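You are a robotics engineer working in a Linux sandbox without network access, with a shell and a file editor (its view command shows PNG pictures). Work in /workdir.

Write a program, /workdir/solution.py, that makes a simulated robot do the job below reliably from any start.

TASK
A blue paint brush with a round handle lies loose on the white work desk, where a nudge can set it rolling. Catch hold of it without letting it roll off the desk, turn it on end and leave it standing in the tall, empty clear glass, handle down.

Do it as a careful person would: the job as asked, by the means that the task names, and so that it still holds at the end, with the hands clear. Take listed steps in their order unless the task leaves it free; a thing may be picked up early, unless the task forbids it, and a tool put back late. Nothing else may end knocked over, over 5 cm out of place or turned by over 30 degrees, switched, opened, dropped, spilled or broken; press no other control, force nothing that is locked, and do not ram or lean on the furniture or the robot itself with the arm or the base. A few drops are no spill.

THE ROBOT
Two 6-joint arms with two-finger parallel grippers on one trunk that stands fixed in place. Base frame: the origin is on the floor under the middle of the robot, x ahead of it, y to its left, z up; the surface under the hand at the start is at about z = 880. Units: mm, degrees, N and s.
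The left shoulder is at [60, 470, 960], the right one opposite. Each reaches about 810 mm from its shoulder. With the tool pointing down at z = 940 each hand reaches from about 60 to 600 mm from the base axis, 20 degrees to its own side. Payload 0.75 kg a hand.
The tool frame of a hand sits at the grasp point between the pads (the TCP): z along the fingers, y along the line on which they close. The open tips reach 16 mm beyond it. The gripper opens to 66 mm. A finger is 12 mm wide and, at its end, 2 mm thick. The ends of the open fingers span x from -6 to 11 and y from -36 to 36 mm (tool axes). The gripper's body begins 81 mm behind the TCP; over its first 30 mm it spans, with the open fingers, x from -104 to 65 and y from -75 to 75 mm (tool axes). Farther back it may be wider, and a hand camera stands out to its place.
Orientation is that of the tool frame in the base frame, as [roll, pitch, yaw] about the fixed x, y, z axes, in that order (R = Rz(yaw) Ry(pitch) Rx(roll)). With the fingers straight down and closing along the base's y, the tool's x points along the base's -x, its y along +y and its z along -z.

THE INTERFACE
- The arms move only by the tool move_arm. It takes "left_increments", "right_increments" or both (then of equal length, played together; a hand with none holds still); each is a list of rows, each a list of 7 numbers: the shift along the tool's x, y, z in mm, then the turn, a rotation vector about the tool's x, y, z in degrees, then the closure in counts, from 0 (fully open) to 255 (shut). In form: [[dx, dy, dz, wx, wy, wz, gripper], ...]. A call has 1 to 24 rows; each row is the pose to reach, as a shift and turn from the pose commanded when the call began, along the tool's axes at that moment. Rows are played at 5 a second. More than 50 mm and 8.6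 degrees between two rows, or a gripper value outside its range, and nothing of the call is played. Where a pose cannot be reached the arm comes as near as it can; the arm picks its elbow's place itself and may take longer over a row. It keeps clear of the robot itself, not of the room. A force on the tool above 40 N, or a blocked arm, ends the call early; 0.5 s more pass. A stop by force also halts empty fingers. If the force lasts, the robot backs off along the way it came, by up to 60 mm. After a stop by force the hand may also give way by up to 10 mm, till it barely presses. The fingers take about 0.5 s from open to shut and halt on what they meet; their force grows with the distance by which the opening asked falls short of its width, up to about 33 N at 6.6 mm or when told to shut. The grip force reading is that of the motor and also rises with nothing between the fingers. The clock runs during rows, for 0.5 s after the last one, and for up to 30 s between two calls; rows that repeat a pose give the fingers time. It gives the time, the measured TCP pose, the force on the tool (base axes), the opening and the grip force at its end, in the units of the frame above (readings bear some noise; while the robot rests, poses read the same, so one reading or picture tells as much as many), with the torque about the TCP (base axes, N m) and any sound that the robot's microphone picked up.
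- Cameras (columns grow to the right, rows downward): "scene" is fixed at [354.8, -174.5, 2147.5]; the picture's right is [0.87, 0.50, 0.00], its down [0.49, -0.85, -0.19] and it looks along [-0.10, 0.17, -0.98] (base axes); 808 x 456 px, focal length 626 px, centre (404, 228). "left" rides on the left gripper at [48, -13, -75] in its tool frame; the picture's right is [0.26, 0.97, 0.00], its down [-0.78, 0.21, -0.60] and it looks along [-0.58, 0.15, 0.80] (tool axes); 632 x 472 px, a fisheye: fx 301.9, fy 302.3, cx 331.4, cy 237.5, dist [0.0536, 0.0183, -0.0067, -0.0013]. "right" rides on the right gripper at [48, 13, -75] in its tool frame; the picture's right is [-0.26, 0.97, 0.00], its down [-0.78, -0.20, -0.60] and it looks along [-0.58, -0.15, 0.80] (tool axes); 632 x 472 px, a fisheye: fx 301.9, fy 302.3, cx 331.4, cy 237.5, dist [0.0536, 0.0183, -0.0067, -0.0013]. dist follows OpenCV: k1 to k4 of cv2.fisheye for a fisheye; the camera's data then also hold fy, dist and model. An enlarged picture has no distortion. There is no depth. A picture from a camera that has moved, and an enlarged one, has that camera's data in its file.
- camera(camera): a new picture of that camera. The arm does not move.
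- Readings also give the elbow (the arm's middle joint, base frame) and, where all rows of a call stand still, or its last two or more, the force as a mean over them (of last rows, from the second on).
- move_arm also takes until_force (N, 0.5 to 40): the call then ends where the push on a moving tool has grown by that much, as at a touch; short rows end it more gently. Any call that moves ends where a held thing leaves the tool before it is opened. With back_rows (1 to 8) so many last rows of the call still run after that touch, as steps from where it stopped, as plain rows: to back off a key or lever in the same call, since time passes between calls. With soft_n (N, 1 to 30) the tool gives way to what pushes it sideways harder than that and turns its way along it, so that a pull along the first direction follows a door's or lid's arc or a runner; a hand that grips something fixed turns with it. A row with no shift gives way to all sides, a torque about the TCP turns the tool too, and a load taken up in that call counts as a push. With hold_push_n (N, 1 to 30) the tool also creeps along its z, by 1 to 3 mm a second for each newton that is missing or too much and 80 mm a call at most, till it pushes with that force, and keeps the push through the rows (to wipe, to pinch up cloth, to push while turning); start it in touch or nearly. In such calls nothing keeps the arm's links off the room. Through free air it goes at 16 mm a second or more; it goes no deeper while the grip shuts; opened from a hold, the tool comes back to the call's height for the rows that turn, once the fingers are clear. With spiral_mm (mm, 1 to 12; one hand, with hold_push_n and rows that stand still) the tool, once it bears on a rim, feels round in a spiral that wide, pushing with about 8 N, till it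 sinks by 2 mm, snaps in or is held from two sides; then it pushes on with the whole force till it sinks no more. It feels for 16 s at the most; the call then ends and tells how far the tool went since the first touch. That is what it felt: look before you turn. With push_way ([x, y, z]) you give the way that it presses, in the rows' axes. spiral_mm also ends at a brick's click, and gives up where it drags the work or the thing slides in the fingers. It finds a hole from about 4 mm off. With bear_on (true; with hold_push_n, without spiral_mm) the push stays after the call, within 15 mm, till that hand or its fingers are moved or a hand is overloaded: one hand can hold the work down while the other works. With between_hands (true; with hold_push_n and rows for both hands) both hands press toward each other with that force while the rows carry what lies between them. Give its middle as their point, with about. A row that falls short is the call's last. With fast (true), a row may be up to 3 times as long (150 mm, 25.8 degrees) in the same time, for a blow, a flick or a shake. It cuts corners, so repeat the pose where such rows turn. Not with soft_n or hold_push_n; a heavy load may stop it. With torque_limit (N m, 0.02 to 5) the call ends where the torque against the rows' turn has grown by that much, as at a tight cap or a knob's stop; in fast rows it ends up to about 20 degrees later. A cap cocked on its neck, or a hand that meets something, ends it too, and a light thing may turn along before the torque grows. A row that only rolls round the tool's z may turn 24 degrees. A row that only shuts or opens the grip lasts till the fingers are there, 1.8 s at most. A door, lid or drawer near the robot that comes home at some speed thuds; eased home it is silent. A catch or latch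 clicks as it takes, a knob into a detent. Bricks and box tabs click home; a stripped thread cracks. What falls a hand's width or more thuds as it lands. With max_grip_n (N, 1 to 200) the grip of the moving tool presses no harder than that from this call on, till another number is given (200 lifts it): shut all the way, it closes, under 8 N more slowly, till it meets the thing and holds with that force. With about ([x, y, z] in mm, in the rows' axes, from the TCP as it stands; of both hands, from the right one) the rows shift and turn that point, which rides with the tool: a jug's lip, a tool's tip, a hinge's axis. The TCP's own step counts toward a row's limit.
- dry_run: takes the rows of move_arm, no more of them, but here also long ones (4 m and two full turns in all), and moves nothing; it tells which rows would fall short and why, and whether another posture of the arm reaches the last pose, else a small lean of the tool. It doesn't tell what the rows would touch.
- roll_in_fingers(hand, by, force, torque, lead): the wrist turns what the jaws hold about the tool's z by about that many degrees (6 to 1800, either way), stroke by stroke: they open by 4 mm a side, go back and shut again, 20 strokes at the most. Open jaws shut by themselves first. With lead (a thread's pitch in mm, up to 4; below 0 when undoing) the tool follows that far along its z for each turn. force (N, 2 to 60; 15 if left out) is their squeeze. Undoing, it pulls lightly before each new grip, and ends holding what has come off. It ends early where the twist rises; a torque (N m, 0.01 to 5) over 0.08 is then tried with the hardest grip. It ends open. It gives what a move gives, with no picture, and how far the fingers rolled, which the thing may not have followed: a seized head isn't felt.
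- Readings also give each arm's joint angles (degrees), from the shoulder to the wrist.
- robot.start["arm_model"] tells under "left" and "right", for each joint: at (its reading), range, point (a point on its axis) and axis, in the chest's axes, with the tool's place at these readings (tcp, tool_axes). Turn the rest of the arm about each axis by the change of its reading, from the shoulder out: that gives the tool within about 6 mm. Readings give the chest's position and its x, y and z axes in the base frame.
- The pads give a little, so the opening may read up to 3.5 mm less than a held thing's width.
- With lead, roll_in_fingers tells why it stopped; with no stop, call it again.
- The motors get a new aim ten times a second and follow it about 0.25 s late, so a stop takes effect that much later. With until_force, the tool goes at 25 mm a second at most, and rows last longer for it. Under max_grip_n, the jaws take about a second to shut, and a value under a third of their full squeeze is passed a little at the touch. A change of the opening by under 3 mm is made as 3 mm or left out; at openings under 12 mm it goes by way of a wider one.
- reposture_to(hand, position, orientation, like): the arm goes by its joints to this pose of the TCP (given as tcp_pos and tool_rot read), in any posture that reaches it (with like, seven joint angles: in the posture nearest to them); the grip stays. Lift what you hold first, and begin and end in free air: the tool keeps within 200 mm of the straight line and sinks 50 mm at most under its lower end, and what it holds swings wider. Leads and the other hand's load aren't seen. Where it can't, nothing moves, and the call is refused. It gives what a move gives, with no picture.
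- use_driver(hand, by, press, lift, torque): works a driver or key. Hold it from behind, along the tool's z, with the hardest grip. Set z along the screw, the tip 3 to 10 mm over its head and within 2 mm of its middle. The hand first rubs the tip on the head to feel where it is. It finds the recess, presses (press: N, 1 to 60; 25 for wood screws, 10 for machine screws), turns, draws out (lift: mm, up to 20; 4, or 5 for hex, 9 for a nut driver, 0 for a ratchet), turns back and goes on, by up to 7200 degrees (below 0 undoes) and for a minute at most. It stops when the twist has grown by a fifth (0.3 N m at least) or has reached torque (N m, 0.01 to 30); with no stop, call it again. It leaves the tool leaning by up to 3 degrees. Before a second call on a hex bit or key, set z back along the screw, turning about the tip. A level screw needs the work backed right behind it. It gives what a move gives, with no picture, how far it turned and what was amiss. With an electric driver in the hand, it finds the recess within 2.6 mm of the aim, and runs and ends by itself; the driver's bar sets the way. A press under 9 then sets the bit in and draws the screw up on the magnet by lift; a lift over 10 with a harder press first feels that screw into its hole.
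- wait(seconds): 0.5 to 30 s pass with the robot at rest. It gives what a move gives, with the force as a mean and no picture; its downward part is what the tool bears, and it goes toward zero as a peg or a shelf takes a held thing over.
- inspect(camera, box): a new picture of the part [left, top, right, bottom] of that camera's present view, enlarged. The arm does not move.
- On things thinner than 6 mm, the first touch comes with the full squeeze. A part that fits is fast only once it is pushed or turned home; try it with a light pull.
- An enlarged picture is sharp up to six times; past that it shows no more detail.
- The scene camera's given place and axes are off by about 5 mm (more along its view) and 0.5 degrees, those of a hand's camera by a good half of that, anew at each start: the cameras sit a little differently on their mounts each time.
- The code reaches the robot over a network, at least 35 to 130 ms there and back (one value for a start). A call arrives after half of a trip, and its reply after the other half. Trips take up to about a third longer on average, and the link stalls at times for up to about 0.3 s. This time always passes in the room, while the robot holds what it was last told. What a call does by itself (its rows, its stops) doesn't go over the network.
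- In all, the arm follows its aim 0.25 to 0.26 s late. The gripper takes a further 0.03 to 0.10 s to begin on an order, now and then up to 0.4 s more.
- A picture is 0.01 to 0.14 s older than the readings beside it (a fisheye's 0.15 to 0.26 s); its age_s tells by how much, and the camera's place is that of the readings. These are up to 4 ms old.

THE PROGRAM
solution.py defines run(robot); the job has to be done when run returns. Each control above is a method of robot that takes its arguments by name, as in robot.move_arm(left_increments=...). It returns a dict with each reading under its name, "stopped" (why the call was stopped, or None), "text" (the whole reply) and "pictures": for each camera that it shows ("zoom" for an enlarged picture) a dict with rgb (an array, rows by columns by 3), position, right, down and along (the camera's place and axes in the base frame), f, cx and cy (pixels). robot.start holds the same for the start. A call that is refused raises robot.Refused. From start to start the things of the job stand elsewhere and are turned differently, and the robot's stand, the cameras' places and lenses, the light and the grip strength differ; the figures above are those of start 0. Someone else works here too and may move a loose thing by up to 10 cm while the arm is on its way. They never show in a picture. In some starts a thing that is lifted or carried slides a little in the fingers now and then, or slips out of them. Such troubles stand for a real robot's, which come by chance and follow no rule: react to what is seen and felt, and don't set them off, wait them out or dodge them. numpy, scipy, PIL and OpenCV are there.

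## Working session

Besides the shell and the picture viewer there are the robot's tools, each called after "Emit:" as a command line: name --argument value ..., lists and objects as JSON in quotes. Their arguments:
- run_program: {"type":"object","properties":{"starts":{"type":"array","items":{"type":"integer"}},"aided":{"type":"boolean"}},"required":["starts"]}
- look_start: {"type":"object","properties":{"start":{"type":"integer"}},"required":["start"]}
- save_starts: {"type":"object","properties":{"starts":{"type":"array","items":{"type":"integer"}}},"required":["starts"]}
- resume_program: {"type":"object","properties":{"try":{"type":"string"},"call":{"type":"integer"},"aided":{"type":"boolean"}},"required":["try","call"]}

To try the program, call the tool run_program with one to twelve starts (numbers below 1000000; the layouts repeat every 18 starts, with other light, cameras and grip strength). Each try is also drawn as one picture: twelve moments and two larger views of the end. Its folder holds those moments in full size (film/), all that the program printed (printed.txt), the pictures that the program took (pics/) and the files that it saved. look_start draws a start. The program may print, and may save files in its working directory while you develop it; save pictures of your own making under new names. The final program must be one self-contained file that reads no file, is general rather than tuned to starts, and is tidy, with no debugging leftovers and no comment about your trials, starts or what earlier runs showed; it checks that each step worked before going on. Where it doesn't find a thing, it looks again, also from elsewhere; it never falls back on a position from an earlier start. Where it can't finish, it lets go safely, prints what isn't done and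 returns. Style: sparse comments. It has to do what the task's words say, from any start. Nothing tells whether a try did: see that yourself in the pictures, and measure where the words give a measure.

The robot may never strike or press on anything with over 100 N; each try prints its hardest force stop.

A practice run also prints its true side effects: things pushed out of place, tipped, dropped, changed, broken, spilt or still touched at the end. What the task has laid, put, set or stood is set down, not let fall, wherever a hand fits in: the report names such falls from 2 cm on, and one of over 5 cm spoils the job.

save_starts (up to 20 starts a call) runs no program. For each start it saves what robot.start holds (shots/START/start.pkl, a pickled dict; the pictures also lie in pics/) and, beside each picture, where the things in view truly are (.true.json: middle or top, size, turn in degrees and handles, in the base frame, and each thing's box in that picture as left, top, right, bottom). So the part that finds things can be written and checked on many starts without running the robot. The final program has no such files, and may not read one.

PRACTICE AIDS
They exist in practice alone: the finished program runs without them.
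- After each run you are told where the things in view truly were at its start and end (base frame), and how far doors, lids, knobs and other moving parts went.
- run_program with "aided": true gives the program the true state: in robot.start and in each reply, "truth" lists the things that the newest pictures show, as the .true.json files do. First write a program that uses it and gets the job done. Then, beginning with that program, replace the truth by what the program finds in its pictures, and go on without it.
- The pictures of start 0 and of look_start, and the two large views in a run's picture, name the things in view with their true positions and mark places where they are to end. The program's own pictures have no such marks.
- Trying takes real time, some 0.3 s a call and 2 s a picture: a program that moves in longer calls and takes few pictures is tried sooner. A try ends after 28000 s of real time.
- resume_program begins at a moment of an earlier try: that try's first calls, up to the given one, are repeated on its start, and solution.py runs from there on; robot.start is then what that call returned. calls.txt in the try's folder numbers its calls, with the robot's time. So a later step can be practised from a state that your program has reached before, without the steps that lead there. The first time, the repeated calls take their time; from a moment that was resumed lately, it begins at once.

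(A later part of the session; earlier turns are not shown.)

```bash
cd /workdir; cat dev/parts/30_arm.py dev/parts/40_plan.py
```

```text
# ---------------------------------------------------------------- moving

Pose = namedtuple("Pose", "point axes")
JOINT_LIMITS = np.array([[-172, 172], [-100, 67], [28, 172], [-172, 172], [8, 123], [-172, 172]])
TIP = 16.0
OPEN, STRADDLE, CAGE = 66.0, 38.0, 18.0


def box_points(*spans):
    lines = [np.linspace(a, b, int(np.ceil((b - a) / 22)) + 1) for a, b in spans]
    return np.array(list(itertools.product(*lines)))


# Fingers, rail, camera, side box and wrist, in the tool frame.
HAND = np.vstack([box_points((-8, 8), (-22, 22), (0, TIP)), box_points((-20, 20), (-42, 42), (-30, -30)),
                  box_points((-27, 27), (-47, 47), (-60, -60)), box_points((-40, 28), (-77, 77), (-112, -78)),
                  box_points((40, 67), (-27, 27), (-98, -68)), box_points((-117, -55), (-27, 27), (-145, -93)),
                  box_points((-40, 25), (-38, 38), (-200, -134))])


def raised(pose, height):
    return Pose(pose.point + Z * height, pose.axes)


def to_base(pose, brush):
    return Brush(pose.point + pose.axes @ brush.end, pose.axes @ brush.axis)


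def to_tool(pose, brush):
    return Brush(pose.axes.T @ (brush.end - pose.point), pose.axes.T @ brush.axis)


def brush_points(brush):
    return brush.end + np.linspace(0, HANDLE + FERRULE + BRISTLES, 16)[:, None] * brush.axis


def hand_points(pose):
    return pose.point + HAND @ pose.axes.T


def glass_clearance(points, glass):
    beside = np.linalg.norm(points[:, :2] - glass[:2], axis=1) - GLASS_RADIUS
    return float(np.hypot(np.maximum(beside, 0), np.maximum(points[:, 2] - RIM, 0)).min())


def gap_between(a, b):
    return float(cKDTree(a).query(b)[0].min())


class Arm:
    def __init__(self, robot, side, on_reply):
        self.robot, self.side, self.on_reply = robot, side, on_reply
        self.outward = 1 if side == "left" else -1
        self.signs = np.array([-self.outward, 1, 1, -self.outward, 1, -self.outward])
        model = robot.start["arm_model"][side]
        shoulder, elbow, wrist = np.array(model["point"])[[1, 3, 5]]
        self.shoulder = shoulder + robot.start["chest position"]
        self.upper, self.fore, self.hand = norm(elbow - shoulder), norm(wrist - elbow), norm(model["tcp"] - wrist)
        self.read(robot.start)
        upper = elbow - shoulder
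        self.crook = np.degrees(np.arctan2(upper @ heading(self.joints[0]), upper[2])) - self.joints[1]
        self.opening, self.held = OPEN, None

        camera = robot.start["pictures"][side]
        self.lens = dict(camera, position=self.pose.axes.T @ (camera["position"] - self.pose.point),
                         **{key: self.pose.axes.T @ camera[key] for key in CAMERA_AXES})

    def read(self, reply):
        self.pose = Pose(np.array(reply[self.side + "_tcp_pos"]),
                         Rotation.from_euler("xyz", reply[self.side + "_tool_rot"], degrees=True).as_matrix())
        self.joints = np.delete(reply[self.side + "_joint angles"], 2) * self.signs
        self.gap = reply[self.side + "_finger_gap"]

    def elbow_at(self, q):
        return self.shoulder + turn(Z, q[0]) @ turn(Y, q[1] + self.crook) @ Z * self.upper

    def pose_at(self, q):
        forearm = turn(Z, q[0]) @ turn(Y, q[1] + q[2] - 90)
        axes = forearm @ Rotation.from_euler("XYX", q[3:], degrees=True).as_matrix() @ turn(Y, 90)
        return Pose(self.elbow_at(q) + forearm[:, 0] * self.fore + axes[:, 2] * self.hand, axes)

    def joints_for(self, pose):
        wrist = pose.point - pose.axes[:, 2] * self.hand - self.shoulder
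        span = norm(wrist)
        if not 60 < span < self.upper + self.fore:
            return None
        rise = np.degrees(np.arcsin(wrist[2] / span))
        at_shoulder, at_wrist = (np.degrees(np.arccos((a * a + span * span - b * b) / (2 * a * span)))
                                 for a, b in ((self.upper, self.fore), (self.fore, self.upper)))
        swing, lift, slope = azimuth(wrist), 90 - rise - at_shoulder - self.crook, rise - at_wrist
        hand = (turn(Z, swing) @ turn(Y, -slope)).T @ pose.axes @ turn(Y, -90)
        return np.array([swing, lift, 90 - lift - slope, *Rotation.from_matrix(hand).as_euler("XYX", degrees=True)])

    def slack(self, *poses):
        """Degrees left to the nearest joint limit over these poses; below zero where out of reach."""
        least = 90.0
        for pose in poses:
            q = self.joints_for(pose)
            if q is None:
                return -90.0
            least = min(least, (q - JOINT_LIMITS[:, 0]).min(), (JOINT_LIMITS[:, 1] - q).min())
        return least

    def points_at(self, q):
        pose = self.pose_at(q)
        parts = [hand_points(pose), np.linspace(pose.point - pose.axes[:, 2] * self.hand, self.elbow_at(q), 12)]
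        if self.held:
            parts.append(brush_points(to_base(pose, self.held)))
        return np.vstack(parts)

    def aiming(self, target, bearing, elevation, distance):
        """The pose from which this hand's camera looks down at the target."""
        sight = turn(Z, bearing) @ turn(Y, elevation) @ X
        axes = frame(sight, -Z) @ frame(self.lens["along"], X).T
        return Pose(target - sight * distance - axes @ self.lens["position"], axes)

    def camera(self):
        return dict(self.lens, position=self.pose.point + self.pose.axes @ self.lens["position"],
                    **{key: self.pose.axes @ self.lens[key] for key in CAMERA_AXES})

    def play(self, poses, **options):
        """Go through the poses, the first being the present one. Tells why it stopped early, if so."""
        closure = float(np.clip(255 * (1 - self.opening / OPEN), 0, 255))
        for first in range(0, len(poses) - 1, 24):
            base = poses[first]
            rows = [[*map(float, base.axes.T @ (pose.point - base.point)),
                     *map(float, Rotation.from_matrix(base.axes.T @ pose.axes).as_rotvec(degrees=True)), closure]
                    for pose in poses[first + 1:first + 25]]
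            reply = self.robot.move_arm(**{self.side + "_increments": rows}, **options)
            self.on_reply(reply)
            if reply["stopped"]:
                return reply["stopped"]
        return None

    def line(self, goal, step=25.0, **options):
        start = self.pose
        spin = Rotation.from_matrix(start.axes.T @ goal.axes).as_rotvec()
        count = int(max(norm(goal.point - start.point) / step, np.degrees(norm(spin)) / 6)) + 1
        poses = [Pose(start.point + (goal.point - start.point) * k,
                      start.axes @ Rotation.from_rotvec(spin * k).as_matrix()) for k in np.linspace(0, 1, count + 1)]
        return self.play(poses + [goal], **options)

    def settle(self, goal, within):
        """The soft joints stop short of their aim: go on until the readings agree with it."""
        for _ in range(3):
            if norm(goal.point - self.pose.point) < within and angle_between(goal.axes, self.pose.axes) < 2:
                break
            stopped = self.line(goal, 15)
            if stopped:
                return stopped
        return None

    def joint_path(self, start, goal):
        count = int(np.abs(goal - start).max() / 7) + 1
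        while True:
            path = np.linspace(start, goal, count + 1)
            poses = [self.pose_at(q) for q in path]
            if all(norm(a.point - b.point) < 32 and angle_between(a.axes, b.axes) < 7.5
                   for a, b in zip(poses, poses[1:])):
                return path
            count = int(count * 1.2) + 1

    def fingers(self, opening, rows=2, **options):
        self.opening = opening
        return self.play([self.pose] * (rows + 1), **options)


# ---------------------------------------------------------------- planning

# at: distance from the handle's end. facing: +1 with the hand's camera on the handle's side.
# lean: the hand's tilt away from its camera. final: whether this hold serves for the glass.
Grasp = namedtuple("Grasp", "arm at facing lean skew final")
Entry = namedtuple("Entry", "bearing tilt")
HOVER_HEIGHTS = (130.0, 55.0, 16.0)
FLOOR = RIM - GLASS_DEPTH
FREE_STRIP = 600.0


def pinch_point(grasp):
    lean = np.radians(grasp.lean)
    return Z * (TIP - (BRUSH_RADIUS - 6 * abs(np.sin(lean))) / np.cos(lean))


def grasp_pose(brush, grasp):
    """The fingertips on the desk, one on each side of the brush."""
    camera_side = turn(Z, grasp.skew) @ brush.axis * -grasp.facing
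    lean = np.radians(grasp.lean)
    axes = frame(camera_side * np.sin(lean) - Z * np.cos(lean), camera_side)
    return Pose(brush.end + brush.axis * grasp.at - axes @ pinch_point(grasp), axes)


def hold_for(grasp, at):
    lean = np.radians(grasp.lean)
    axis = -grasp.facing * (X * np.cos(lean) + Z * np.sin(lean))
    return Brush(pinch_point(grasp) - axis * at, axis)


def entry_pose(held, entry, glass, depth, short=0.0):
    """The hand's pose with the handle's end that deep under the rim; it straightens on the way down."""
    way = heading(entry.bearing)
    inside = max(depth, 0.0)
    slope = np.tan(np.radians(entry.tilt * max(1 - inside / GLASS_DEPTH, 0)))
    axes = frame(Z - way * slope, way) @ frame(held.axis, Z).T
    end = glass - Z * depth + way * (slope * inside / 2 - short)
    return Pose(end - axes @ held.end, axes)


ENTRY_STAGES = ((-45.0, 75.0), (-22.0, 0.0), (25.0, 0.0), (75.0, 0.0), (GLASS_DEPTH - 14, 0.0))


def entry_poses(held, entry, glass):
    return [entry_pose(held, entry, glass, *stage) for stage in ENTRY_STAGES + ((GLASS_DEPTH, 0), (GLASS_DEPTH, 80))]


def plan_entry(arm, held, glass):
    radial = azimuth(glass - arm.shoulder)
    best, best_score = None, -np.inf
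    for offset, tilt in itertools.product((0, 12, -12, 24, -24, 36, -36, 50, -50), (0, 8, 15, 22)):
        entry = Entry(radial + offset, tilt)
        cost = 0.3 * tilt + 0.05 * abs(entry.bearing + 90 * arm.outward)
        if 16 - cost <= best_score:
            continue
        poses = entry_poses(held, entry, glass)
        slack = arm.slack(*poses)
        if slack > 2 and min(slack, 16) - cost > best_score and hand_points(poses[-1])[:, 0].max() < FREE_STRIP + 50:
            best, best_score = entry, min(slack, 16) - cost
    return best


def footing(desk, brush, at):
    """Whether there is bare desk for a fingertip on each side of that place."""
    patch, bare = desk
    sides = np.concatenate([np.arange(11, 27, 2), -np.arange(11, 27, 2)])[:, None] * np.cross(Z, brush.axis)
    points = brush.end + (at + np.arange(-10, 11, 2))[:, None, None] * brush.axis + sides
    return patch.sample(bare, points).mean() > 0.93


def reaches(grasp, brush, glass):
    pose = grasp_pose(brush, grasp)
    return (grasp.arm.slack(pose, raised(pose, HOVER_HEIGHTS[1]), raised(pose, HOVER_HEIGHTS[0])) > 0
            and glass_clearance(hand_points(pose), glass) > 22)


def final_grasps(arms, glass):
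    for arm, lean in itertools.product(arms, (18, 10, 26, 0)):
        grasp = Grasp(arm, 158.0, 1, lean, 0, True)
        if plan_entry(arm, hold_for(grasp, grasp.at), glass):
            for at, skew in itertools.product((158.0, 164.0), (0, 6, -6, 12, -12)):
                yield grasp._replace(at=at, skew=skew)


def shifting_grasps(arms):
    for at, arm, lean, facing in itertools.product((120, 100, 140, 80, 160, 60, 40), arms, (0, 15, -15, 28), (1, -1)):
        yield Grasp(arm, float(at), facing, lean, 0, False)


def plan_grasp(arms, brush, glass, desk):
    for grasp in itertools.chain(final_grasps(arms, glass), shifting_grasps(arms)):
        if reaches(grasp, brush, glass) and footing(desk, brush, grasp.at):
            return grasp
    raise Trouble("no hand can get at the brush where it lies")


def plan_resting_place(arms, grasp, brush, glass, desk):
    """A bare spot near the brush from which a hand can take it to the glass; best square to the desk's edge."""
    patch, bare = desk
    room = cv2.distanceTransform(bare.astype(np.uint8), cv2.DIST_L2, 3)
    middle = brush.end + brush.axis * 112
    spots = []
    for x, y, bearing in itertools.product(range(260, 481, 20), range(-300, 421, 30), range(0, 360, 30)):
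        centre, axis = np.array([x, y, DESK + BRUSH_RADIUS]), heading(bearing)
        spot = Brush(centre - axis * 112, axis)
        points = brush_points(spot)
        free = patch.sample(room, points)
        if free.min() > 12 and free[5:13].min() > 45 and glass_clearance(points, glass) > 70:
            cost = norm(centre - middle) + 150 * abs(axis[1]) + 40 * (1 - axis @ brush.axis) - min(free[5:13].min(), 110)
            spots.append((cost, spot))
    finals = [final for final in final_grasps(arms, glass) if final.skew == 0]
    for _, spot in sorted(spots, key=lambda item: item[0]):
        if reaches(grasp, spot, glass):
            for final in finals:
                pose = grasp_pose(spot, final)
                if (final.arm.slack(pose, raised(pose, HOVER_HEIGHTS[0])) > 8
                        and glass_clearance(hand_points(pose), glass) > 50):
                    return spot
    raise Trouble("no room to lay the brush down for a better hold")


def plan_views(watcher, worker_points, entry, glass):
    """Poses from which the free hand's camera sees both the rim and the brush, the best pair first."""
    views = []
    for bearing, elevation, distance in itertools.product(range(-180, 180, 15), (35, 45, 55), (270, 320, 380)):
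        pose = watcher.aiming(glass + Z * 35, bearing, elevation, distance)
        slack = watcher.slack(pose)
        if slack < 2 or heading(bearing) @ heading(entry.bearing) > 0.5:
            continue
        points = hand_points(pose)
        if points[:, 0].max() > FREE_STRIP + 40 or gap_between(worker_points, points) < 70:
            continue
        sight = turn(Z, bearing) @ turn(Y, elevation) @ X
        behind = glass + sight * GLASS_HEIGHT / -sight[2]
        cost = 0.1 * abs(elevation - 45) + 0.02 * (distance - 270) + 0.04 * max(abs(behind[0] - 380) - 80, 0)
        views.append((cost + 0.2 * max(10 - slack, 0), sight, pose))
    ordered = []
    if len(views) > 1:
        pair = min(itertools.combinations(range(len(views)), 2), key=lambda pair: sum(views[i][0] for i in pair)
                   + 60 * max(views[pair[0]][1] @ views[pair[1]][1] - 0.76, 0) + 20 * max(0.6 - views[pair[0]][1] @ views[pair[1]][1], 0))
        ordered = [views[i] for i in pair]
        for view in sorted(views, key=lambda view: view[0]):
            if all(view[1] @ other[1] < 0.94 for other in ordered):
                ordered.append(view)
    return [pose for _, _, pose in ordered[:5]]
```

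```bash
cd /workdir; cat dev/parts/50_job.py; cat dev/log.py dev/build.sh dev/t_plan.py
```

```text
# ---------------------------------------------------------------- the job

GRIP_FORCE = 25
EMPTY_GAP = 1.5


class Job:
    def __init__(self, robot):
        self.robot = robot
        self.arms = [Arm(robot, side, self.take_readings) for side in ("left", "right")]
        self.glass = None
        self.views = []

    def take_readings(self, reply):
        for arm in self.arms:
            arm.read(reply)

    def other(self, arm):
        return self.arms[arm is self.arms[0]]

    def pause(self, seconds):
        self.take_readings(self.robot.wait(seconds=seconds))

    def picture(self, camera):
        return self.robot.camera(camera=camera)["pictures"][camera]

    def close_up(self, arm, points, margin):
        """An enlarged picture of these points, by that arm's camera or else by the scene camera."""
        camera = arm.camera() if arm else self.robot.start["pictures"]["scene"]
        rows, columns = camera["rgb"].shape[:2]
        u, v = project(camera, np.array(points))
        pad = margin * camera["f"] / norm(np.mean(points, 0) - camera["position"])
        box = np.clip([u.min() - pad, v.min() - pad, u.max() + pad, v.max() + pad], 0, [columns, rows] * 2)
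        name = arm.side if arm else "scene"
        if min(box[2:] - box[:2]) < 16:
            return self.picture(name)
        return self.robot.inspect(camera=name, box=[int(edge) for edge in box])["pictures"]["zoom"]

    def check(self, arm, stopped):
        if arm.held and arm.gap < EMPTY_GAP:
            arm.held = None
            raise Setback("the brush slipped out of the fingers")
        if stopped:
            raise Setback(f"a move was cut short: {stopped}")

    def is_clear(self, points, others, glass_margin):
        x, y, z = points.T
        among_tall_things = (x > FREE_STRIP + 50) | ((x > 440) & (y < -440))
        if z.min() < DESK + 40 or (z[among_tall_things] < RIM + 170).any() or others.query(points)[0].min() < 35:
            return False
        if self.glass is None:
            return z.min() > RIM + 45
        return glass_clearance(points, self.glass) > glass_margin

    def travel(self, arm, goal):
        """Swing to the goal by the joints, rising first or coming down last where the way isn't clear."""
        other = self.other(arm)
        others = cKDTree(other.points_at(other.joints))
        for rise, drop in sorted(itertools.product((0, 30, 60, 100, 150, 200), repeat=2), key=sum):
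            start, end = raised(arm.pose, rise), raised(goal, drop)
            if arm.slack(end) < -2 or (rise and arm.slack(start) < -2):
                continue
            path = arm.joint_path(arm.joints_for(start) if rise else arm.joints, arm.joints_for(end))
            if all(self.is_clear(arm.points_at(q), others, 32) for q in path):
                if rise:
                    self.check(arm, arm.line(start))
                path = arm.joint_path(arm.joints, path[-1])
                self.check(arm, arm.play([arm.pose_at(q) for q in (*path, path[-1])]))
                if drop:
                    self.check(arm, arm.line(goal))
                return
        raise Setback(f"no clear way for the {arm.side} arm")

    def park(self, arm):
        place = np.array([280.0, 410.0 * arm.outward, RIM + 110])
        if norm(arm.pose.point - place) > 25:
            self.travel(arm, Pose(place, frame(-Z, arm.shoulder - place)))

    def park_both(self):
        for arm in sorted(self.arms, key=lambda arm: -arm.pose.point[2]):
            self.park(arm)

    def hand_pictures(self, height):
        """Pictures of the desk from several places, as (arm, picture, middle of the view)."""
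        for arm, (y, bearing) in itertools.product(self.arms, ((330, 0), (160, 30), (0, 45), (-130, 60))):
            target = np.array([380.0, y * arm.outward, height])
            poses = [arm.aiming(target, -bearing * arm.outward, elevation, (RIM + 215 - height) / np.sin(np.radians(elevation)))
                     for elevation in (65, 55, 45)]
            pose = next((pose for pose in poses if arm.slack(pose) > 0), None)
            if pose:
                self.park(self.other(arm))
                self.travel(arm, pose)
                yield arm, self.picture(arm.side), target

    def glass_in(self, arm, pic, centre, half):
        share, outline = rim_outline(pic, centre, half)
        if share < 0.3:
            return None
        guess = circle_centre(outline)[0]
        share, outline = rim_outline(self.close_up(arm, [guess], 55), guess, 60)
        return circle_centre(outline)[0] if share > 0.6 else None

    def glass_from_above(self, pic):
        return self.glass_in(None, pic, X * 240, 430)

    def find_glass(self, scene):
        glass = self.glass_from_above(scene)
        if glass is None:
            self.glass = None
            sightings = (self.glass_in(arm, pic, middle, 250) for arm, pic, middle in self.hand_pictures(RIM))
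            glass = next((seen for seen in sightings if seen is not None), None)
        if glass is None:
            raise Trouble("the glass is nowhere to be seen")
        self.glass = glass

    def find_brush(self, scene):
        """The brush where it lies, and the picture that shows it."""
        brush = lying_brush(scene, [330, 60, 0], 560)
        if brush:
            return brush, scene
        for _, pic, middle in self.hand_pictures(DESK):
            brush = lying_brush(pic, middle, 330)
            if brush:
                return brush, pic
        raise Trouble("the brush is nowhere to be seen on the desk")

    def touch_down(self, arm, pose):
        for _ in range(4):
            stopped = arm.line(raised(pose, -13), 3, until_force=5)
            self.check(arm, None)
            if not stopped:
                raise Setback("nothing under the fingertips")
            if arm.pose.point[2] - pose.point[2] < 7:
                return
        raise Setback("something is in the fingertips' way")

    def follow(self, grasp, brush, allowed):
        """The brush as the hand's own camera sees it now; it must not have strayed from where it was."""
        place = brush.end + brush.axis * grasp.at
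        seen = lying_brush(self.picture(grasp.arm.side), place, 240)
        if not seen or norm(seen.end + seen.axis * grasp.at - place) > allowed or seen.axis @ brush.axis < 0.96:
            raise Setback("the brush has moved")
        return seen

    def pick_up(self, grasp, brush):
        arm = grasp.arm
        self.park(self.other(arm))
        arm.opening = STRADDLE
        self.travel(arm, raised(grasp_pose(brush, grasp), HOVER_HEIGHTS[0]))
        brush = self.follow(grasp, brush, 45)
        for height, allowed in zip(HOVER_HEIGHTS[1:], (24, 16)):
            if glass_clearance(hand_points(grasp_pose(brush, grasp)), self.glass) < 3:
                raise Setback("the glass is too near")
            self.check(arm, arm.line(raised(grasp_pose(brush, grasp), height), 15))
            brush = self.follow(grasp, brush, allowed)
        for _ in range(5):
            off = (grasp_pose(brush, grasp).point - arm.pose.point) @ np.array([np.cross(Z, brush.axis), brush.axis]).T
            if abs(off[0]) < 3.5 and abs(off[1]) < 5:
                break
            self.check(arm, arm.line(raised(grasp_pose(brush, grasp), HOVER_HEIGHTS[-1]), 8))
            brush = self.follow(grasp, brush, 10)

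        self.touch_down(arm, grasp_pose(brush, grasp))
        brush = self.follow(grasp, brush, 12)
        self.check(arm, arm.fingers(CAGE))
        arm.line(raised(arm.pose, -5), 2, until_force=4)
        self.check(arm, arm.fingers(0, 6, max_grip_n=GRIP_FORCE))
        if not EMPTY_GAP < arm.gap < 13:
            raise Setback("the fingers missed the brush")
        pinch = arm.pose.point + arm.pose.axes @ pinch_point(grasp)
        arm.held = hold_for(grasp, (pinch - brush.end) @ brush.axis)
        self.check(arm, arm.line(raised(arm.pose, 60), 8))

    def let_go(self, arm):
        arm.held = None
        arm.fingers(CAGE, 5)
        arm.fingers(STRADDLE, 4)
        arm.line(raised(arm.pose, 60), 10)

    def lay_down(self, grasp, spot):
        pose = grasp_pose(spot, grasp._replace(skew=0))
        self.travel(grasp.arm, raised(pose, 55))
        self.check(grasp.arm, grasp.arm.line(raised(pose, 18), 12))
        self.touch_down(grasp.arm, pose)
        self.let_go(grasp.arm)

    def sight(self, watcher, expected):
        """One look at the handle, from a camera whose pose is corrected by the rim in the same picture."""
        around = [self.glass, expected.end, expected.end + expected.axis * HANDLE * 0.8]
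        pic = self.close_up(watcher, around, 65)
        share, outline = rim_outline(pic, self.glass, 110)
        if share < 0.5:
            return None
        if norm(circle_centre(outline)[0] - self.glass) > 55:
            self.glass = circle_centre(outline)[0]
            raise Setback("the glass has moved")
        return upright_rod(registered(pic, outline, self.glass), expected)

    def measure(self, watcher, expected):
        """Where the brush is relative to the glass, from two places; None if it can't be made out."""
        for _ in range(2):
            sightings = []
            for view in list(self.views):
                if norm(view.point - watcher.pose.point) > 20:
                    self.travel(watcher, view)
                sighting = self.sight(watcher, expected)
                self.views = [other for other in self.views if other is not view]
                self.views.insert(0 if sighting else len(self.views), view)
                if not sighting:
                    continue
                for earlier in sightings:
                    brush, miss = triangulate([earlier, sighting], expected)
                    if miss < 4:
                        return brush
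                sightings.append(sighting)
        return None

    def plan_watching(self, arm, entry):
        poses = entry_poses(arm.held, entry, self.glass)
        points = np.vstack([arm.points_at(arm.joints_for(pose)) for pose in poses])
        self.views = plan_views(self.other(arm), points, entry, self.glass)

    def stand_in_glass(self, arm, entry):
        watcher = self.other(arm)
        self.plan_watching(arm, entry)
        self.travel(arm, entry_pose(arm.held, entry, self.glass, *ENTRY_STAGES[0]))
        for stage in ENTRY_STAGES:
            for _ in range(4):
                goal = entry_pose(arm.held, entry, self.glass, *stage)
                self.check(arm, arm.line(goal, 10))
                self.check(arm, arm.settle(goal, 6))
                seen = self.measure(watcher, to_base(arm.pose, arm.held))
                self.check(arm, None)
                if not seen:
                    raise Setback("the brush can't be made out at the glass")
                arm.held = to_tool(arm.pose, seen)
                wanted = to_base(entry_pose(arm.held, entry, self.glass, *stage), arm.held)
                off = norm(flat(seen.end - wanted.end))
                if stage[0] > 0 and norm(flat(seen.end - self.glass)) > RIM_RADIUS:
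                    raise Setback("the handle is outside the glass")
                if stage[1] or off < 8:
                    break
            else:
                raise Setback("the handle won't line up with the glass")

        floor = entry_pose(arm.held, entry, self.glass, GLASS_DEPTH)
        for _ in range(5):
            left = arm.pose.point[2] - floor.point[2]
            if left < 2.5:
                break
            self.check(arm, arm.line(raised(floor, max(left - 7, 0)), 2.5))
        if arm.pose.point[2] - floor.point[2] > 12:
            raise Setback("the handle doesn't reach the bottom of the glass")
        arm.held = None
        arm.fingers(CAGE, 5)
        arm.fingers(OPEN, 5)
        arm.line(Pose(arm.pose.point - heading(entry.bearing) * 80 + Z * 12, arm.pose.axes), 10)

    def stands(self, watcher):
        seen = self.measure(watcher, Brush(flat(self.glass) + Z * FLOOR, Z))
        return bool(seen and norm(flat(seen.end - self.glass)) < GLASS_RADIUS and abs(seen.end[2] - FLOOR) < 25
                    and seen.axis[2] > 0.85)

    def attempt(self):
        self.park_both()
        scene = self.picture("scene")
        self.find_glass(scene)
        brush, pic = self.find_brush(scene)
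        patch = Patch(pic, X * 330 + Z * DESK, 600)
        desk = patch, patch.bare_desk() | cv2.dilate(patch.blue().astype(np.uint8), disc(5)).astype(bool)
        grasp = plan_grasp(self.arms, brush, self.glass, desk)
        spot = None if grasp.final else plan_resting_place(self.arms, grasp, brush, self.glass, desk)
        self.pick_up(grasp, brush)
        if spot:
            self.lay_down(grasp, spot)
            return False
        arm = grasp.arm
        entry = plan_entry(arm, arm.held, self.glass)
        self.stand_in_glass(arm, entry)
        done = self.stands(self.other(arm))
        self.park_both()
        return done

    def run(self):
        for _ in range(6):
            try:
                if self.attempt():
                    return
            except Setback as setback:
                print(f"Starting afresh: {setback}.")
                if any(arm.held for arm in self.arms):
                    raise Trouble("stuck")
                for arm in self.arms:
                    arm.opening = OPEN if arm.pose.point[2] > DESK + 60 else STRADDLE
        raise Trouble("too many attempts failed")


def run(robot):
    try:
        Job(robot).run()
        print("The brush stands in the glass, handle down.")
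    except (Trouble, robot.Refused) as trouble:
        print(f"Not done: the brush isn't standing in the glass ({trouble}).")


# ---- development logging
import pickle, time, traceback
np.set_printoptions(suppress=True, precision=1, linewidth=220)
_run = run
_T = {}
_PICS = []


def _truth():
    b = _T.get('art brush'); g = _T.get('tall glass')
    s = ''
    if b: s += f" B{b['centre']} y{b['yaw']} t{b['tilt']} z{b['foot_top_z']}"
    if g: s += f" G{g['centre'][:2]} t{g['tilt']}"
    return s.replace('.0', '')


class _Spy:
    def __init__(s, r):
        s.r = r; s.start = r.start; s.Refused = r.Refused; s.n = 0; s.t = 0
        for t in r.start.get('truth', []): _T[t['name']] = t

    def __getattr__(s, name):
        def f(**kw):
            r = getattr(s.r, name)(**kw); s.n += 1
            for t in r.get('truth', []): _T[t['name']] = t
            s.t = r.get('time_s', s.t)
            msg = f"#{s.n} {s.t:.1f} {name[:4]}"
            if name == 'move_arm':
                side = 'left' if 'left_increments' in kw else 'right'
                rows = kw[side + '_increments']
                msg += f" {side[0]} n{len(rows)} d{np.array(rows[-1][:3])} p{np.array(r[side + '_tcp_pos'])} f{np.array(r[side + '_ft_force'])} gap{r[side + '_finger_gap']} gf{r[side + '_grasp_force']}"
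                if r['stopped']: msg += ' STOP ' + r['stopped'][:90]
                for k in r:
                    if 'sound' in k or 'heard' in k or 'short' in k: msg += f' {k}:{r[k]}'
            elif name in ('camera', 'inspect'):
                msg += ' ' + kw['camera']
                _PICS.append((s.n, kw['camera'], {k: v for k, v in list(r['pictures'].values())[0].items() if k != 'rgb'}, dict(_T)))
            print(msg + _truth())
            return r
        return f


def _wrap(name, show):
    g = globals(); f = g[name]
    def w(*a, **k):
        out = f(*a, **k)
        try: print('    ', name, show(out, *a))
        except Exception as e: print('    ', name, 'log error', e)
        return out
    g[name] = w


def _b(b): return None if not b else f"end{b.end} mid{b.end + b.axis * 112.5} axis{b.axis.round(2).tolist()} az{azimuth(b.axis):.0f}"
_wrap('lying_brush', lambda o, *a: _b(o))
_wrap('rim_outline', lambda o, *a: (round(o[0], 2), o[1] is not None and circle_centre(o[1])))
_wrap('triangulate', lambda o, s, e: f"{_b(o[0])} miss {o[1]:.1f} | vs expected {o[0].end - e.end} {np.degrees(o[0].axis - e.axis)}")
_wrap('upright_rod', lambda o, *a: o and round(float(np.degrees(np.arccos(o[1] @ o[2]))), 1))
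_wrap('plan_grasp', lambda o, *a: (o.arm.side, o[1:]))
_wrap('plan_resting_place', lambda o, *a: _b(o))
_wrap('plan_views', lambda o, w, p, e, g: (e, [v.point for v in o]))


def run(robot):
    try:
        _run(_Spy(robot))
    finally:
        print(' ' * 3000)
        pickle.dump(_PICS, open('pics.pkl', 'wb'))
#!/bin/bash
cd /workdir
cat dev/parts/*.py > solution.py
[ "$1" = final ] || cat dev/log.py >> solution.py
python3 -m py_compile solution.py && wc -l solution.py
import pickle,json,time,sys,glob,types
exec(''.join(open(f).read() for f in sorted(glob.glob('dev/parts/[1-4]*.py'))))
np.set_printoptions(suppress=True,precision=0,linewidth=200)
for k in range(18):
    S=pickle.load(open(f'shots/{k}/start.pkl','rb'));T={}
    for c in ['scene','left','right']:
        for t in json.load(open(f'shots/{k}/pics/000_{c}.true.json'))['things']: T[t['name']]=t
    b=T['art brush']; g=np.array(T['jar of brushes']['top']); g[2]=RIM; u=heading(b['yaw']); br=Brush(np.array(b['centre'])-u*112.5,u)
    rob=types.SimpleNamespace(start=S); arms=[Arm(rob,s,None) for s in ('left','right')]
    patch=Patch(S['pictures']['scene'],[400,0,DESK],600); xs=patch.place(np.stack(np.meshgrid(*[np.arange(1201)]*2),-1))[...,0]
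    desk=(patch,(xs>195)&(xs<520))
    t0=time.time(); gr=plan_grasp(arms,br,g,desk); t1=time.time()
    s=f'{k} {gr.arm.side} {gr[1:]} q{gr.arm.joints_for(grasp_pose(br,gr))} clr {glass_clearance(hand_points(grasp_pose(br,gr)),g):.0f}'
    if not gr.final:
        br=plan_resting_place(arms,gr,br,g,desk); gr=plan_grasp(arms,br,g,desk); s+=f' -> {br.end+br.axis*112} {azimuth(br.axis):.0f} {gr.arm.side} {gr[1:]}'
    t2=time.time()
    h=hold_for(gr,gr.at); e=plan_entry(gr.arm,h,g); P=entry_poses(h,e,g)
    s+=f' | entry {e.bearing:.0f} {e.tilt} slack {gr.arm.slack(*P):.0f} q5 {np.array([gr.arm.joints_for(p)[3] for p in P])[[0,1,-2]]}'
    w=[a for a in arms if a is not gr.arm][0]
    V=plan_views(w,np.vstack([gr.arm.points_at(gr.arm.joints_for(p)) for p in P]),e,g)
    si=[v.axes@w.lens["along"] for v in V]
    s+=f' views {[(round(azimuth(x)),round(np.degrees(np.arcsin(-x[2])))) for x in si]}'
    print(s,f'{t1-t0:.1f} {t2-t1:.1f} {time.time()-t2:.1f}')
```

```bash
cd /workdir; ls runs; cat runs/008_start16/printed.txt | grep -v '^ *$' | cut -c1-200; python3 - <<'E'
import pickle,json
import numpy as np
for k in range(18):
    S=pickle.load(open(f'shots/{k}/start.pkl','rb'))
    T={}
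    for c in ['scene','left','right']:
        for t in json.load(open(f'shots/{k}/pics/000_{c}.true.json'))['things']: T[t['name']]=t
    print(k,S['left_tcp_pos'],S['left_tool_rot'],S['right_tcp_pos'],S['right_tool_rot'],S['right_joint angles'])
print(T.keys())
print(S.keys())
E
```

```text
002_start0
003_start0
004_start0
005_start0
007_start0
008_start0
008_start16
008_start8
#1 1.4 move l n4 d[89.5 11.5  7.8] p[ 282.9  410.8 1138.3] f[11.2 -1.7 10.3] gap66.0 gf0.1 B[326, 189, 885] y-175 t0 z[880, 890] G[261, 86] t0
Starting afresh: no clear way for the right arm.
Starting afresh: no clear way for the right arm.
Starting afresh: no clear way for the right arm.
Starting afresh: no clear way for the right arm.
Starting afresh: no clear way for the right arm.
Starting afresh: no clear way for the right arm.
Not done: the brush isn't standing in the glass (too many attempts failed).
0 [303.4, 183.1, 1080.7] [179.5, -0.3, 180.0] [280.1, -75.6, 1079.7] [-179.4, -0.3, 180.0] [60.8, 20.3, 0.0, 58.3, 0.0, 102.1, 60.8]
1 [367.1, 289.3, 1080.4] [179.6, -0.6, 179.9] [288.7, -29.8, 1078.7] [-179.3, -0.4, -180.0] [62.5, 34.0, 0.0, 35.9, 0.1, 110.9, 62.5]
2 [346.8, 235.0, 1081.3] [179.6, -0.3, 179.9] [276.4, -87.5, 1079.6] [-179.4, -0.4, -179.9] [60.5, 17.4, 0.0, 62.9, 0.1, 100.5, 60.3]
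3 [315.0, 162.7, 1080.4] [179.5, -0.4, 179.9] [279.5, -76.6, 1080.0] [-179.4, -0.3, -179.9] [60.8, 20.0, 0.0, 58.8, 0.1, 101.9, 60.7]
4 [261.2, 126.8, 1079.7] [179.4, -0.4, 179.8] [276.7, -87.3, 1079.4] [-179.4, -0.3, -180.0] [60.5, 17.5, 0.0, 62.8, 0.0, 100.5, 60.4]
5 [269.2, 109.9, 1080.2] [179.4, -0.3, -180.0] [312.6, -167.5, 1110.8] [-179.5, -0.2, 180.0] [50.3, 8.3, 0.0, 69.7, -0.1, 102.5, 50.2]
6 [315.7, 274.2, 1080.8] [179.7, -0.5, 179.9] [289.7, -22.8, 1081.0] [-179.7, -0.1, -179.9] [62.8, 36.7, 0.0, 30.6, 0.0, 113.0, 62.7]
7 [293.9, 198.6, 1146.3] [179.5, -0.3, 180.0] [283.9, -59.2, 1079.3] [-179.3, -0.4, -180.0] [61.4, 24.6, 0.0, 51.7, 0.1, 104.5, 61.3]
8 [272.5, 99.5, 1080.2] [179.5, -0.3, -180.0] [267.1, -113.3, 1080.5] [-179.4, -0.3, -180.0] [59.8, 11.3, 0.0, 71.6, 0.0, 97.9, 59.7]
9 [328.7, 259.8, 1081.0] [179.5, -0.4, 179.9] [288.2, -35.7, 1079.3] [-179.4, -0.3, -179.9] [62.3, 31.9, 0.0, 39.5, 0.0, 109.4, 62.2]
10 [375.7, 340.5, 1100.5] [179.7, -0.6, 179.9] [285.7, -50.5, 1078.3] [-179.3, -0.4, -179.9] [61.7, 27.1, 0.0, 47.8, 0.0, 105.9, 61.6]
11 [315.7, 161.0, 1080.2] [179.5, -0.3, 180.0] [276.6, -88.7, 1079.3] [-179.3, -0.3, -179.9] [60.4, 17.1, 0.0, 63.4, 0.0, 100.3, 60.3]
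12 [272.2, 100.9, 1079.9] [179.4, -0.3, 179.9] [265.3, -117.2, 1080.5] [-179.5, -0.3, -179.9] [59.8, 10.3, 0.0, 72.9, 0.1, 97.4, 59.7]
13 [292.1, 200.9, 1122.0] [179.5, -0.4, 179.9] [281.3, -71.0, 1079.1] [-179.4, -0.2, -180.0] [61.0, 21.4, 0.0, 56.8, 0.0, 102.4, 61.0]
14 [302.7, 390.9, 1154.3] [179.9, -0.5, -180.0] [396.1, -469.6, 1037.0] [179.9, -0.5, 179.9] [0.0, -3.9, 0.0, 99.0, 0.1, 85.4, 0.1]
15 [278.9, 80.9, 1079.2] [179.3, -0.4, 179.9] [311.7, -167.4, 1081.4] [-179.7, -0.4, -179.9] [50.2, 7.2, 0.0, 76.9, 0.1, 96.4, 50.0]
16 [369.4, 398.3, 1146.6] [179.8, -0.6, -180.0] [290.1, -13.8, 1078.9] [-179.4, -0.4, -179.9] [63.2, 43.0, 0.0, 19.2, 0.1, 118.5, 63.1]
17 [266.6, 115.3, 1080.1] [179.3, -0.4, -180.0] [262.0, -124.2, 1129.6] [-179.4, -0.3, -180.0] [59.7, 10.9, 0.0, 62.4, 0.0, 107.4, 59.7]
dict_keys(['art brush', 'jar of brushes', 'tall glass', 'focal bead', 'wet resin bezel pendant'])
dict_keys(['stopped', 'text', 'time_s', 'left_tcp_pos', 'left_tool_rot', 'left_ft_force', 'left_moment', 'left_finger_gap', 'left_grasp_force', 'left_joint angles', 'left_elbow', 'right_tcp_pos', 'right_tool_rot', 'right_ft_force', 'right_moment', 'right_finger_gap', 'right_grasp_force', 'right_joint angles', 'right_elbow', 'chest position', 'chest axes', 'pictures', 'arm_model'])
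```

View /workdir/shots/16/pics/000_scene.png

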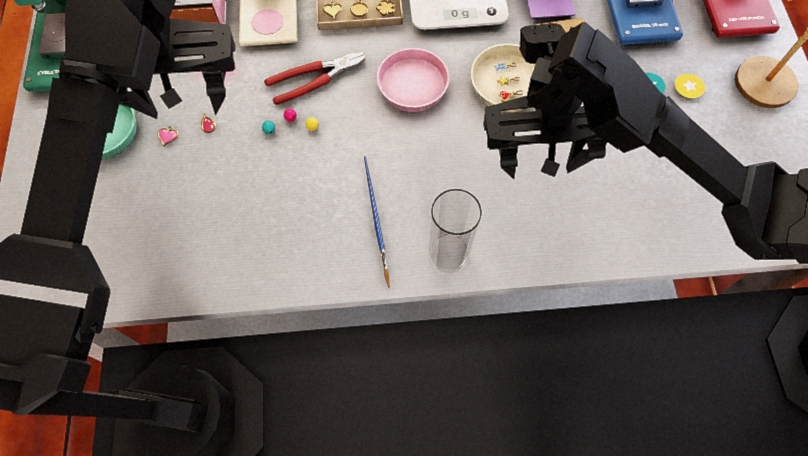

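```bash
cd /workdir; grep -v '^ *$\|rim_out\|upright\|insp' runs/008_start8/printed.txt | cut -c1-210
```

```text
#1 1.2 move r n3 d[  0.2  -0.3 -30. ] p[ 265.5 -116.5 1112.9] f[ -9.2 -16.8 -11.7] gap65.9 gf0.1 B[395, 162, 885] y-131 t0 z[880, 890] G[349, -216] t0
#2 4.8 move r n15 d[ -14.4 -293.4  -25.5] p[ 284.8 -405.8 1136.7] f[10.2  4.8  6.6] gap65.9 gf0.2 B[395, 162, 885] y-131 t0 z[880, 890] G[349, -216] t0
#3 6.0 move l n3 d[  0.2   0.3 -30. ] p[ 271.9  101.1 1113.4] f[ -9.5  16.1 -13.1] gap65.9 gf0.0 B[395, 162, 885] y-131 t0 z[880, 890] G[349, -216] t0
#4 9.6 move l n15 d[ -7.8 309.  -25.2] p[ 283.3  409.1 1135.2] f[11.5 -4.6  8. ] gap65.9 gf0.1 B[395, 162, 885] y-131 t0 z[880, 890] G[349, -216] t0
#5 9.6 came scene B[395, 162, 885] y-131 t0 z[880, 890] G[349, -216] t0
     lying_brush end[483.  256.8 884.5] mid[408.6 172.4 884.5] axis[-0.66, -0.75, 0.0] az-131
     plan_grasp ('left', (158.0, 1, 18, 0, True))
#7 15.4 move l n20 d[-163.4 -238.   108.9] p[ 373.6  138.9 1031.6] f[-10.3  16.4  -6. ] gap38.0 gf0.0 B[395, 162, 885] y-131 t0 z[880, 890] G[349, -216] t0
#8 15.4 came left B[395, 162, 885] y-131 t0 z[880, 890] G[349, -216] t0
     lying_brush end[482.  251.6 884.5] mid[407.3 167.5 884.5] axis[-0.66, -0.75, 0.0] az-132
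#9 17.6 move l n7 d[-31.1   6.2  73.4] p[377.5 127.5 955.9] f[ 2.2 -3.1  6.7] gap38.0 gf0.1 B[395, 162, 885] y-131 t0 z[880, 890] G[349, -216] t0
#10 17.6 came left B[395, 162, 885] y-131 t0 z[880, 890] G[349, -216] t0
     lying_brush end[479.8 244.7 884.5] mid[403.8 161.7 884.5] axis[-0.68, -0.74, 0.0] az-132
#11 19.1 move l n4 d[-19.4  -4.2  38.7] p[370.8 124.9 913.2] f[ 2.3 -2.7  5.6] gap38.0 gf0.1 B[395, 162, 885] y-131 t0 z[880, 890] G[349, -216] t0
#12 19.1 came left B[395, 162, 885] y-131 t0 z[880, 890] G[349, -216] t0
     lying_brush end[478.5 239.8 884.5] mid[401.8 157.5 884.5] axis[-0.68, -0.73, 0.0] az-133
#13 21.1 move l n11 d[-13.3   0.4  26.3] p[367.3 124.6 901.3] f[-6.4  9.  -2.3] gap38.0 gf0.0 STOP stopped in row 7 (left hand): the force on the tool changed by as much as was asked; the c B[395, 162, 885] y-1
#14 21.1 came left B[395, 162, 885] y-131 t0 z[880, 890] G[349, -216] t0
     lying_brush end[477.7 238.3 884.5] mid[401.  156.  884.5] axis[-0.68, -0.73, 0.0] az-133
#15 22.4 move l n2 d[0. 0. 0.] p[367.1 124.5 901.3] f[ 0.3 -0.6 -0.6] gap18.1 gf0.0 B[395, 162, 885] y-131 t0 z[880, 890] G[349, -216] t0
#16 23.7 move l n4 d[-1.5  0.   4.8] p[367.1 124.5 901.2] f[-3.8  4.5 -2.6] gap18.1 gf0.1 STOP stopped in row 4 (left hand): the force on the tool changed by as much as was asked; the c B[395, 162, 885] y-131 t
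#17 25.7 move l n6 d[0. 0. 0.] p[367.2 124.7 901.2] f[ 2.  -4.   1.6] gap6.9 gf24.0 B[395, 162, 885] y-132 t2 z[879, 891] G[349, -216] t0
#18 28.1 move l n9 d[ 18.5  -0.6 -57.1] p[366.9 126.9 948.2] f[-0.3  1.7 -8.1] gap6.9 gf24.0 B[393, 163, 923] y-132 t14 z[892, 954] G[349, -216] t0
     plan_views (Entry(bearing=-90.25773570716395, tilt=15), [array([ 245.6, -274.8, 1190.2]), array([ 358. , -361.1, 1165.6]), array([ 292.9, -323.1, 1190.2]), array([ 199.5, -166.4, 1225.5])])
#19 29.5 move l n3 d[  9.6  -1.  -28.4] p[367.2 127.  978.1] f[-0.8  1.5 -9.4] gap6.9 gf23.9 B[394, 162, 953] y-132 t14 z[922, 984] G[349, -216] t0
#20 33.5 move l n17 d[ -51.6  126.8 -345.4] p[ 360.8  -84.8 1280.5] f[ 2.2 -2.1 -5. ] gap6.9 gf23.3 B[366, -109, 1247] y87 t117 z[1144, 1349] G[349, -216] t0
#21 34.9 move l n4 d[55.8 -0.3  1.4] p[ 361.4  -84.3 1230.9] f[ 16.1 -18.1   5.3] gap6.9 gf24.2 B[372, -108, 1196] y90 t118 z[1095, 1298] G[349, -216] t0
#22 35.9 move l n2 d[ 6.2 -1.5 -1.5] p[ 359.7  -82.4 1224.4] f[ 15.3 -18.3   5.4] gap6.9 gf24.8 B[370, -106, 1189] y89 t118 z[1088, 1291] G[349, -216] t0
#23 37.6 move r n6 d[  2.  138.  -51.6] p[ 242.2 -277.5 1187.9] f[ -6.8  -8.  -10.4] gap65.9 gf0.2 B[370, -106, 1189] y89 t118 z[1088, 1291] G[349, -216] t0
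#25 41.2 move r n14 d[ -54.  -133.7    8.3] p[ 359.4 -358.1 1166.6] f[-13.5  -1.1 -12.1] gap65.9 gf0.1 B[370, -105, 1190] y89 t118 z[1088, 1292] G[349, -216] t0
     triangulate end[ 382.1 -156.3 1092.1] mid[ 385.  -103.3 1191.3] axis[0.03, 0.47, 0.88] az87 miss 0.1 | vs expected [ 22.8 -20.3  17.3] [ 1.4 12.  -4.8]
#27 44.2 move l n11 d[ 23.3 -26.   87.6] p[ 329.3 -160.1 1216.2] f[-15.8  24.5 -13.3] gap6.9 gf23.9 B[334, -177, 1175] y95 t106 z[1066, 1285] G[349, -216] t0
#28 45.4 move l n3 d[16.1  2.8 12.6] p[ 332.1 -168.  1198.4] f[-11.2  17.3  -7. ] gap7.1 gf24.4 B[336, -184, 1156] y90 t105 z[1046, 1266] G[349, -216] t0
#30 48.9 move r n14 d[-86.3 111.   27.4] p[ 250.4 -272.  1188.4] f[10.   5.8 11.9] gap65.9 gf0.0 B[336, -184, 1156] y90 t105 z[1046, 1267] G[349, -216] t0
     triangulate end[ 346.5 -209.8 1049.6] mid[ 347.5 -182.8 1158.8] axis[0.01, 0.24, 0.97] az88 miss 0.1 | vs expected [-12.1  -0.2  -3. ] [ 0.5 -0.7  0.2]
#32 50.3 move l n3 d[-0.5 11.7 -2.4] p[ 342.4 -166.7 1201.1] f[-8.8 11.3 -3.7] gap6.9 gf23.7 B[346, -181, 1159] y91 t103 z[1048, 1270] G[349, -216] t0
#34 53.9 move r n14 d[ -45.  -134.4    3.8] p[ 354.2 -363.4 1168.2] f[-13.3  -0.3 -11.6] gap65.9 gf0.1 B[347, -181, 1158] y91 t103 z[1048, 1269] G[349, -216] t0
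     triangulate end[ 358.3 -203.  1049.9] mid[ 359.  -179.9 1160.1] axis[0.01, 0.2, 0.98] az88 miss 0.3 | vs expected [ 1.   8.1 -3.2] [ 0.  -3.1  0.7]
#36 55.8 move l n6 d[41.3 -1.  20.8] p[ 347.5 -177.8 1142.6] f[ 13.1 -16.6   6.8] gap6.9 gf23.7 B[355, -191, 1100] y90 t102 z[989, 1211] G[349, -216] t0
#37 56.8 move l n2 d[-12.   -4.1  -5. ] p[ 345.3 -179.8 1140.2] f[ 20.4 -26.5   5.5] gap6.9 gf24.1 B[353, -194, 1098] y90 t102 z[987, 1209] G[349, -216] t0
#38 58.0 move l n3 d[-13.7  -1.9  -7.6] p[ 343.3 -176.5 1153.9] f[ 10.  -14.3  -1.2] gap6.9 gf24.0 B[351, -191, 1111] y93 t102 z[1000, 1222] G[349, -216] t0
#40 61.5 move r n14 d[-90.9 105.2  28.8] p[ 250.4 -273.1 1188.6] f[10.3  6.8 12.6] gap65.9 gf0.1 B[351, -191, 1113] y93 t103 z[1002, 1224] G[349, -216] t0
     triangulate end[ 363.4 -212.6 1001.5] mid[ 362.6 -188.9 1111.5] axis[-0.01, 0.21, 0.98] az92 miss 0.3 | vs expected [ 3.6  0.3 -1.8] [-0.4  0.2 -0. ]
#42 63.5 move l n6 d[37.7 -4.3 27.8] p[ 336.6 -187.7 1138.6] f[-16.5  26.9  -9.8] gap6.9 gf23.9 B[344, -200, 1094] y98 t99 z[983, 1206] G[349, -216] t0
#43 64.7 move l n3 d[23.8  2.1 13.9] p[ 340.6 -193.5 1111.3] f[-16.7  27.7  -7.6] gap6.9 gf23.9 B[347, -202, 1066] y88 t94 z[954, 1179] G[349, -216] t0
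#45 68.2 move r n14 d[ -45.  -133.7    5.1] p[ 354.  -362.  1169.6] f[-13.7  -0.5 -13.5] gap65.9 gf0.0 B[346, -203, 1066] y88 t94 z[953, 1179] G[349, -216] t0
     triangulate end[ 357.4 -208.2  949.8] mid[ 356.6 -199.7 1062. ] axis[-0.01, 0.08, 1.0] az95 miss 0.4 | vs expected [-2.   6.3 -4.6] [-0.6 -2.2  0.2]
#47 70.2 move l n6 d[34.5  2.2 25.7] p[ 342.3 -206.  1069.1] f[-15.2  26.7  -5.3] gap6.9 gf24.1 B[349, -212, 1023] y79 t92 z[910, 1135] G[349, -216] t0
#49 73.7 move r n14 d[-89.3 105.3  30.4] p[ 250.3 -273.3 1186.6] f[8.8 5.  9.1] gap65.9 gf0.1 B[349, -212, 1023] y82 t92 z[911, 1136] G[349, -216] t0
     triangulate end[ 358.5 -212.2  906.2] mid[ 359.2 -208.1 1018.6] axis[0.01, 0.04, 1.0] az80 miss 0.9 | vs expected [-0.9 -0.2 -0.9] [ 0.7  0.7 -0. ]
#51 75.5 move l n5 d[ 4.7 -0.3  6.8] p[ 342.7 -211.4 1069.1] f[-0.8  1.   3.7] gap6.9 gf24.0 B[349, -217, 1023] y142 t90 z[910, 1135] G[349, -216] t0
#52 76.9 move l n4 d[ 6.6 -1.   2.4] p[ 341.9 -212.7 1053.6] f[-4.3  6.1 -0.7] gap6.9 gf23.7 B[348, -216, 1006] y-74 t89 z[894, 1119] G[349, -216] t0
#53 78.7 move l n5 d[0. 0. 0.] p[ 341.7 -212.2 1044.9] f[ 6.  -9.4  1.4] gap18.1 gf0.0 B[344, -216, 1006] y-139 t89 z[894, 1119] G[349, -216] t0
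#54 80.7 move l n5 d[0. 0. 0.] p[ 341.8 -212.4 1044.6] f[-6.1  9.8 -3.3] gap65.7 gf0.1 B[330, -213, 1005] y177 t90 z[893, 1117] G[349, -216] t0
#55 83.2 move l n10 d[ 25.5  -1.  -76.8] p[ 340.6 -135.2 1044.5] f[ 15.2 -22.7   0.7] gap65.7 gf0.0 B[334, -198, 1006] y-152 t86 z[894, 1118] G[349, -215] t1
#57 86.8 move r n14 d[ -46.2 -133.5    4.3] p[ 353.4 -362.3 1169.4] f[-14.    0.  -12.7] gap65.9 gf0.0 B[354, -228, 1001] y-88 t69 z[894, 1107] G[349, -216] t0
#59 89.1 move r n8 d[-44.4  60.5   4.5] p[ 300.  -322.4 1187. ] f[13.5  3.5 11.8] gap65.9 gf0.0 B[354, -228, 1001] y-88 t69 z[894, 1107] G[349, -216] t0
#61 93.5 move r n18 d[-90.4 166.4   8.3] p[ 193.2 -170.  1229. ] f[ -3.2 -12.7 -15.7] gap65.9 gf0.0 B[354, -228, 1001] y-88 t69 z[894, 1107] G[349, -216] t0
     triangulate end[ 360.9 -190.9  907.2] mid[ 346.1 -215.1 1016.1] axis[-0.13, -0.21, 0.97] az-122 miss 1.1 | vs expected [ 1.5 19.8 13.2] [ -7.5 -12.3  -1.8]
#63 96.8 move r n13 d[-127.1 -226.8   73.4] p[ 283.7 -403.3 1135.1] f[10.5  5.8  8.7] gap65.9 gf0.0 B[354, -228, 1001] y-88 t69 z[894, 1107] G[349, -216] t0
#64 98.0 move l n3 d[-26.7   0.1 -13.8] p[ 341.9 -133.  1070.5] f[-1.1 -0.5 -8.5] gap65.7 gf0.1 B[354, -228, 1001] y-88 t69 z[894, 1107] G[349, -216] t0
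#65 102.8 move l n21 d[ 191.6  -75.2 -511.4] p[ 279.1  414.7 1144.5] f[10.8 -2.4  7.4] gap65.7 gf0.0 B[354, -228, 1001] y-88 t69 z[894, 1107] G[349, -216] t0
The brush stands in the glass, handle down.
```

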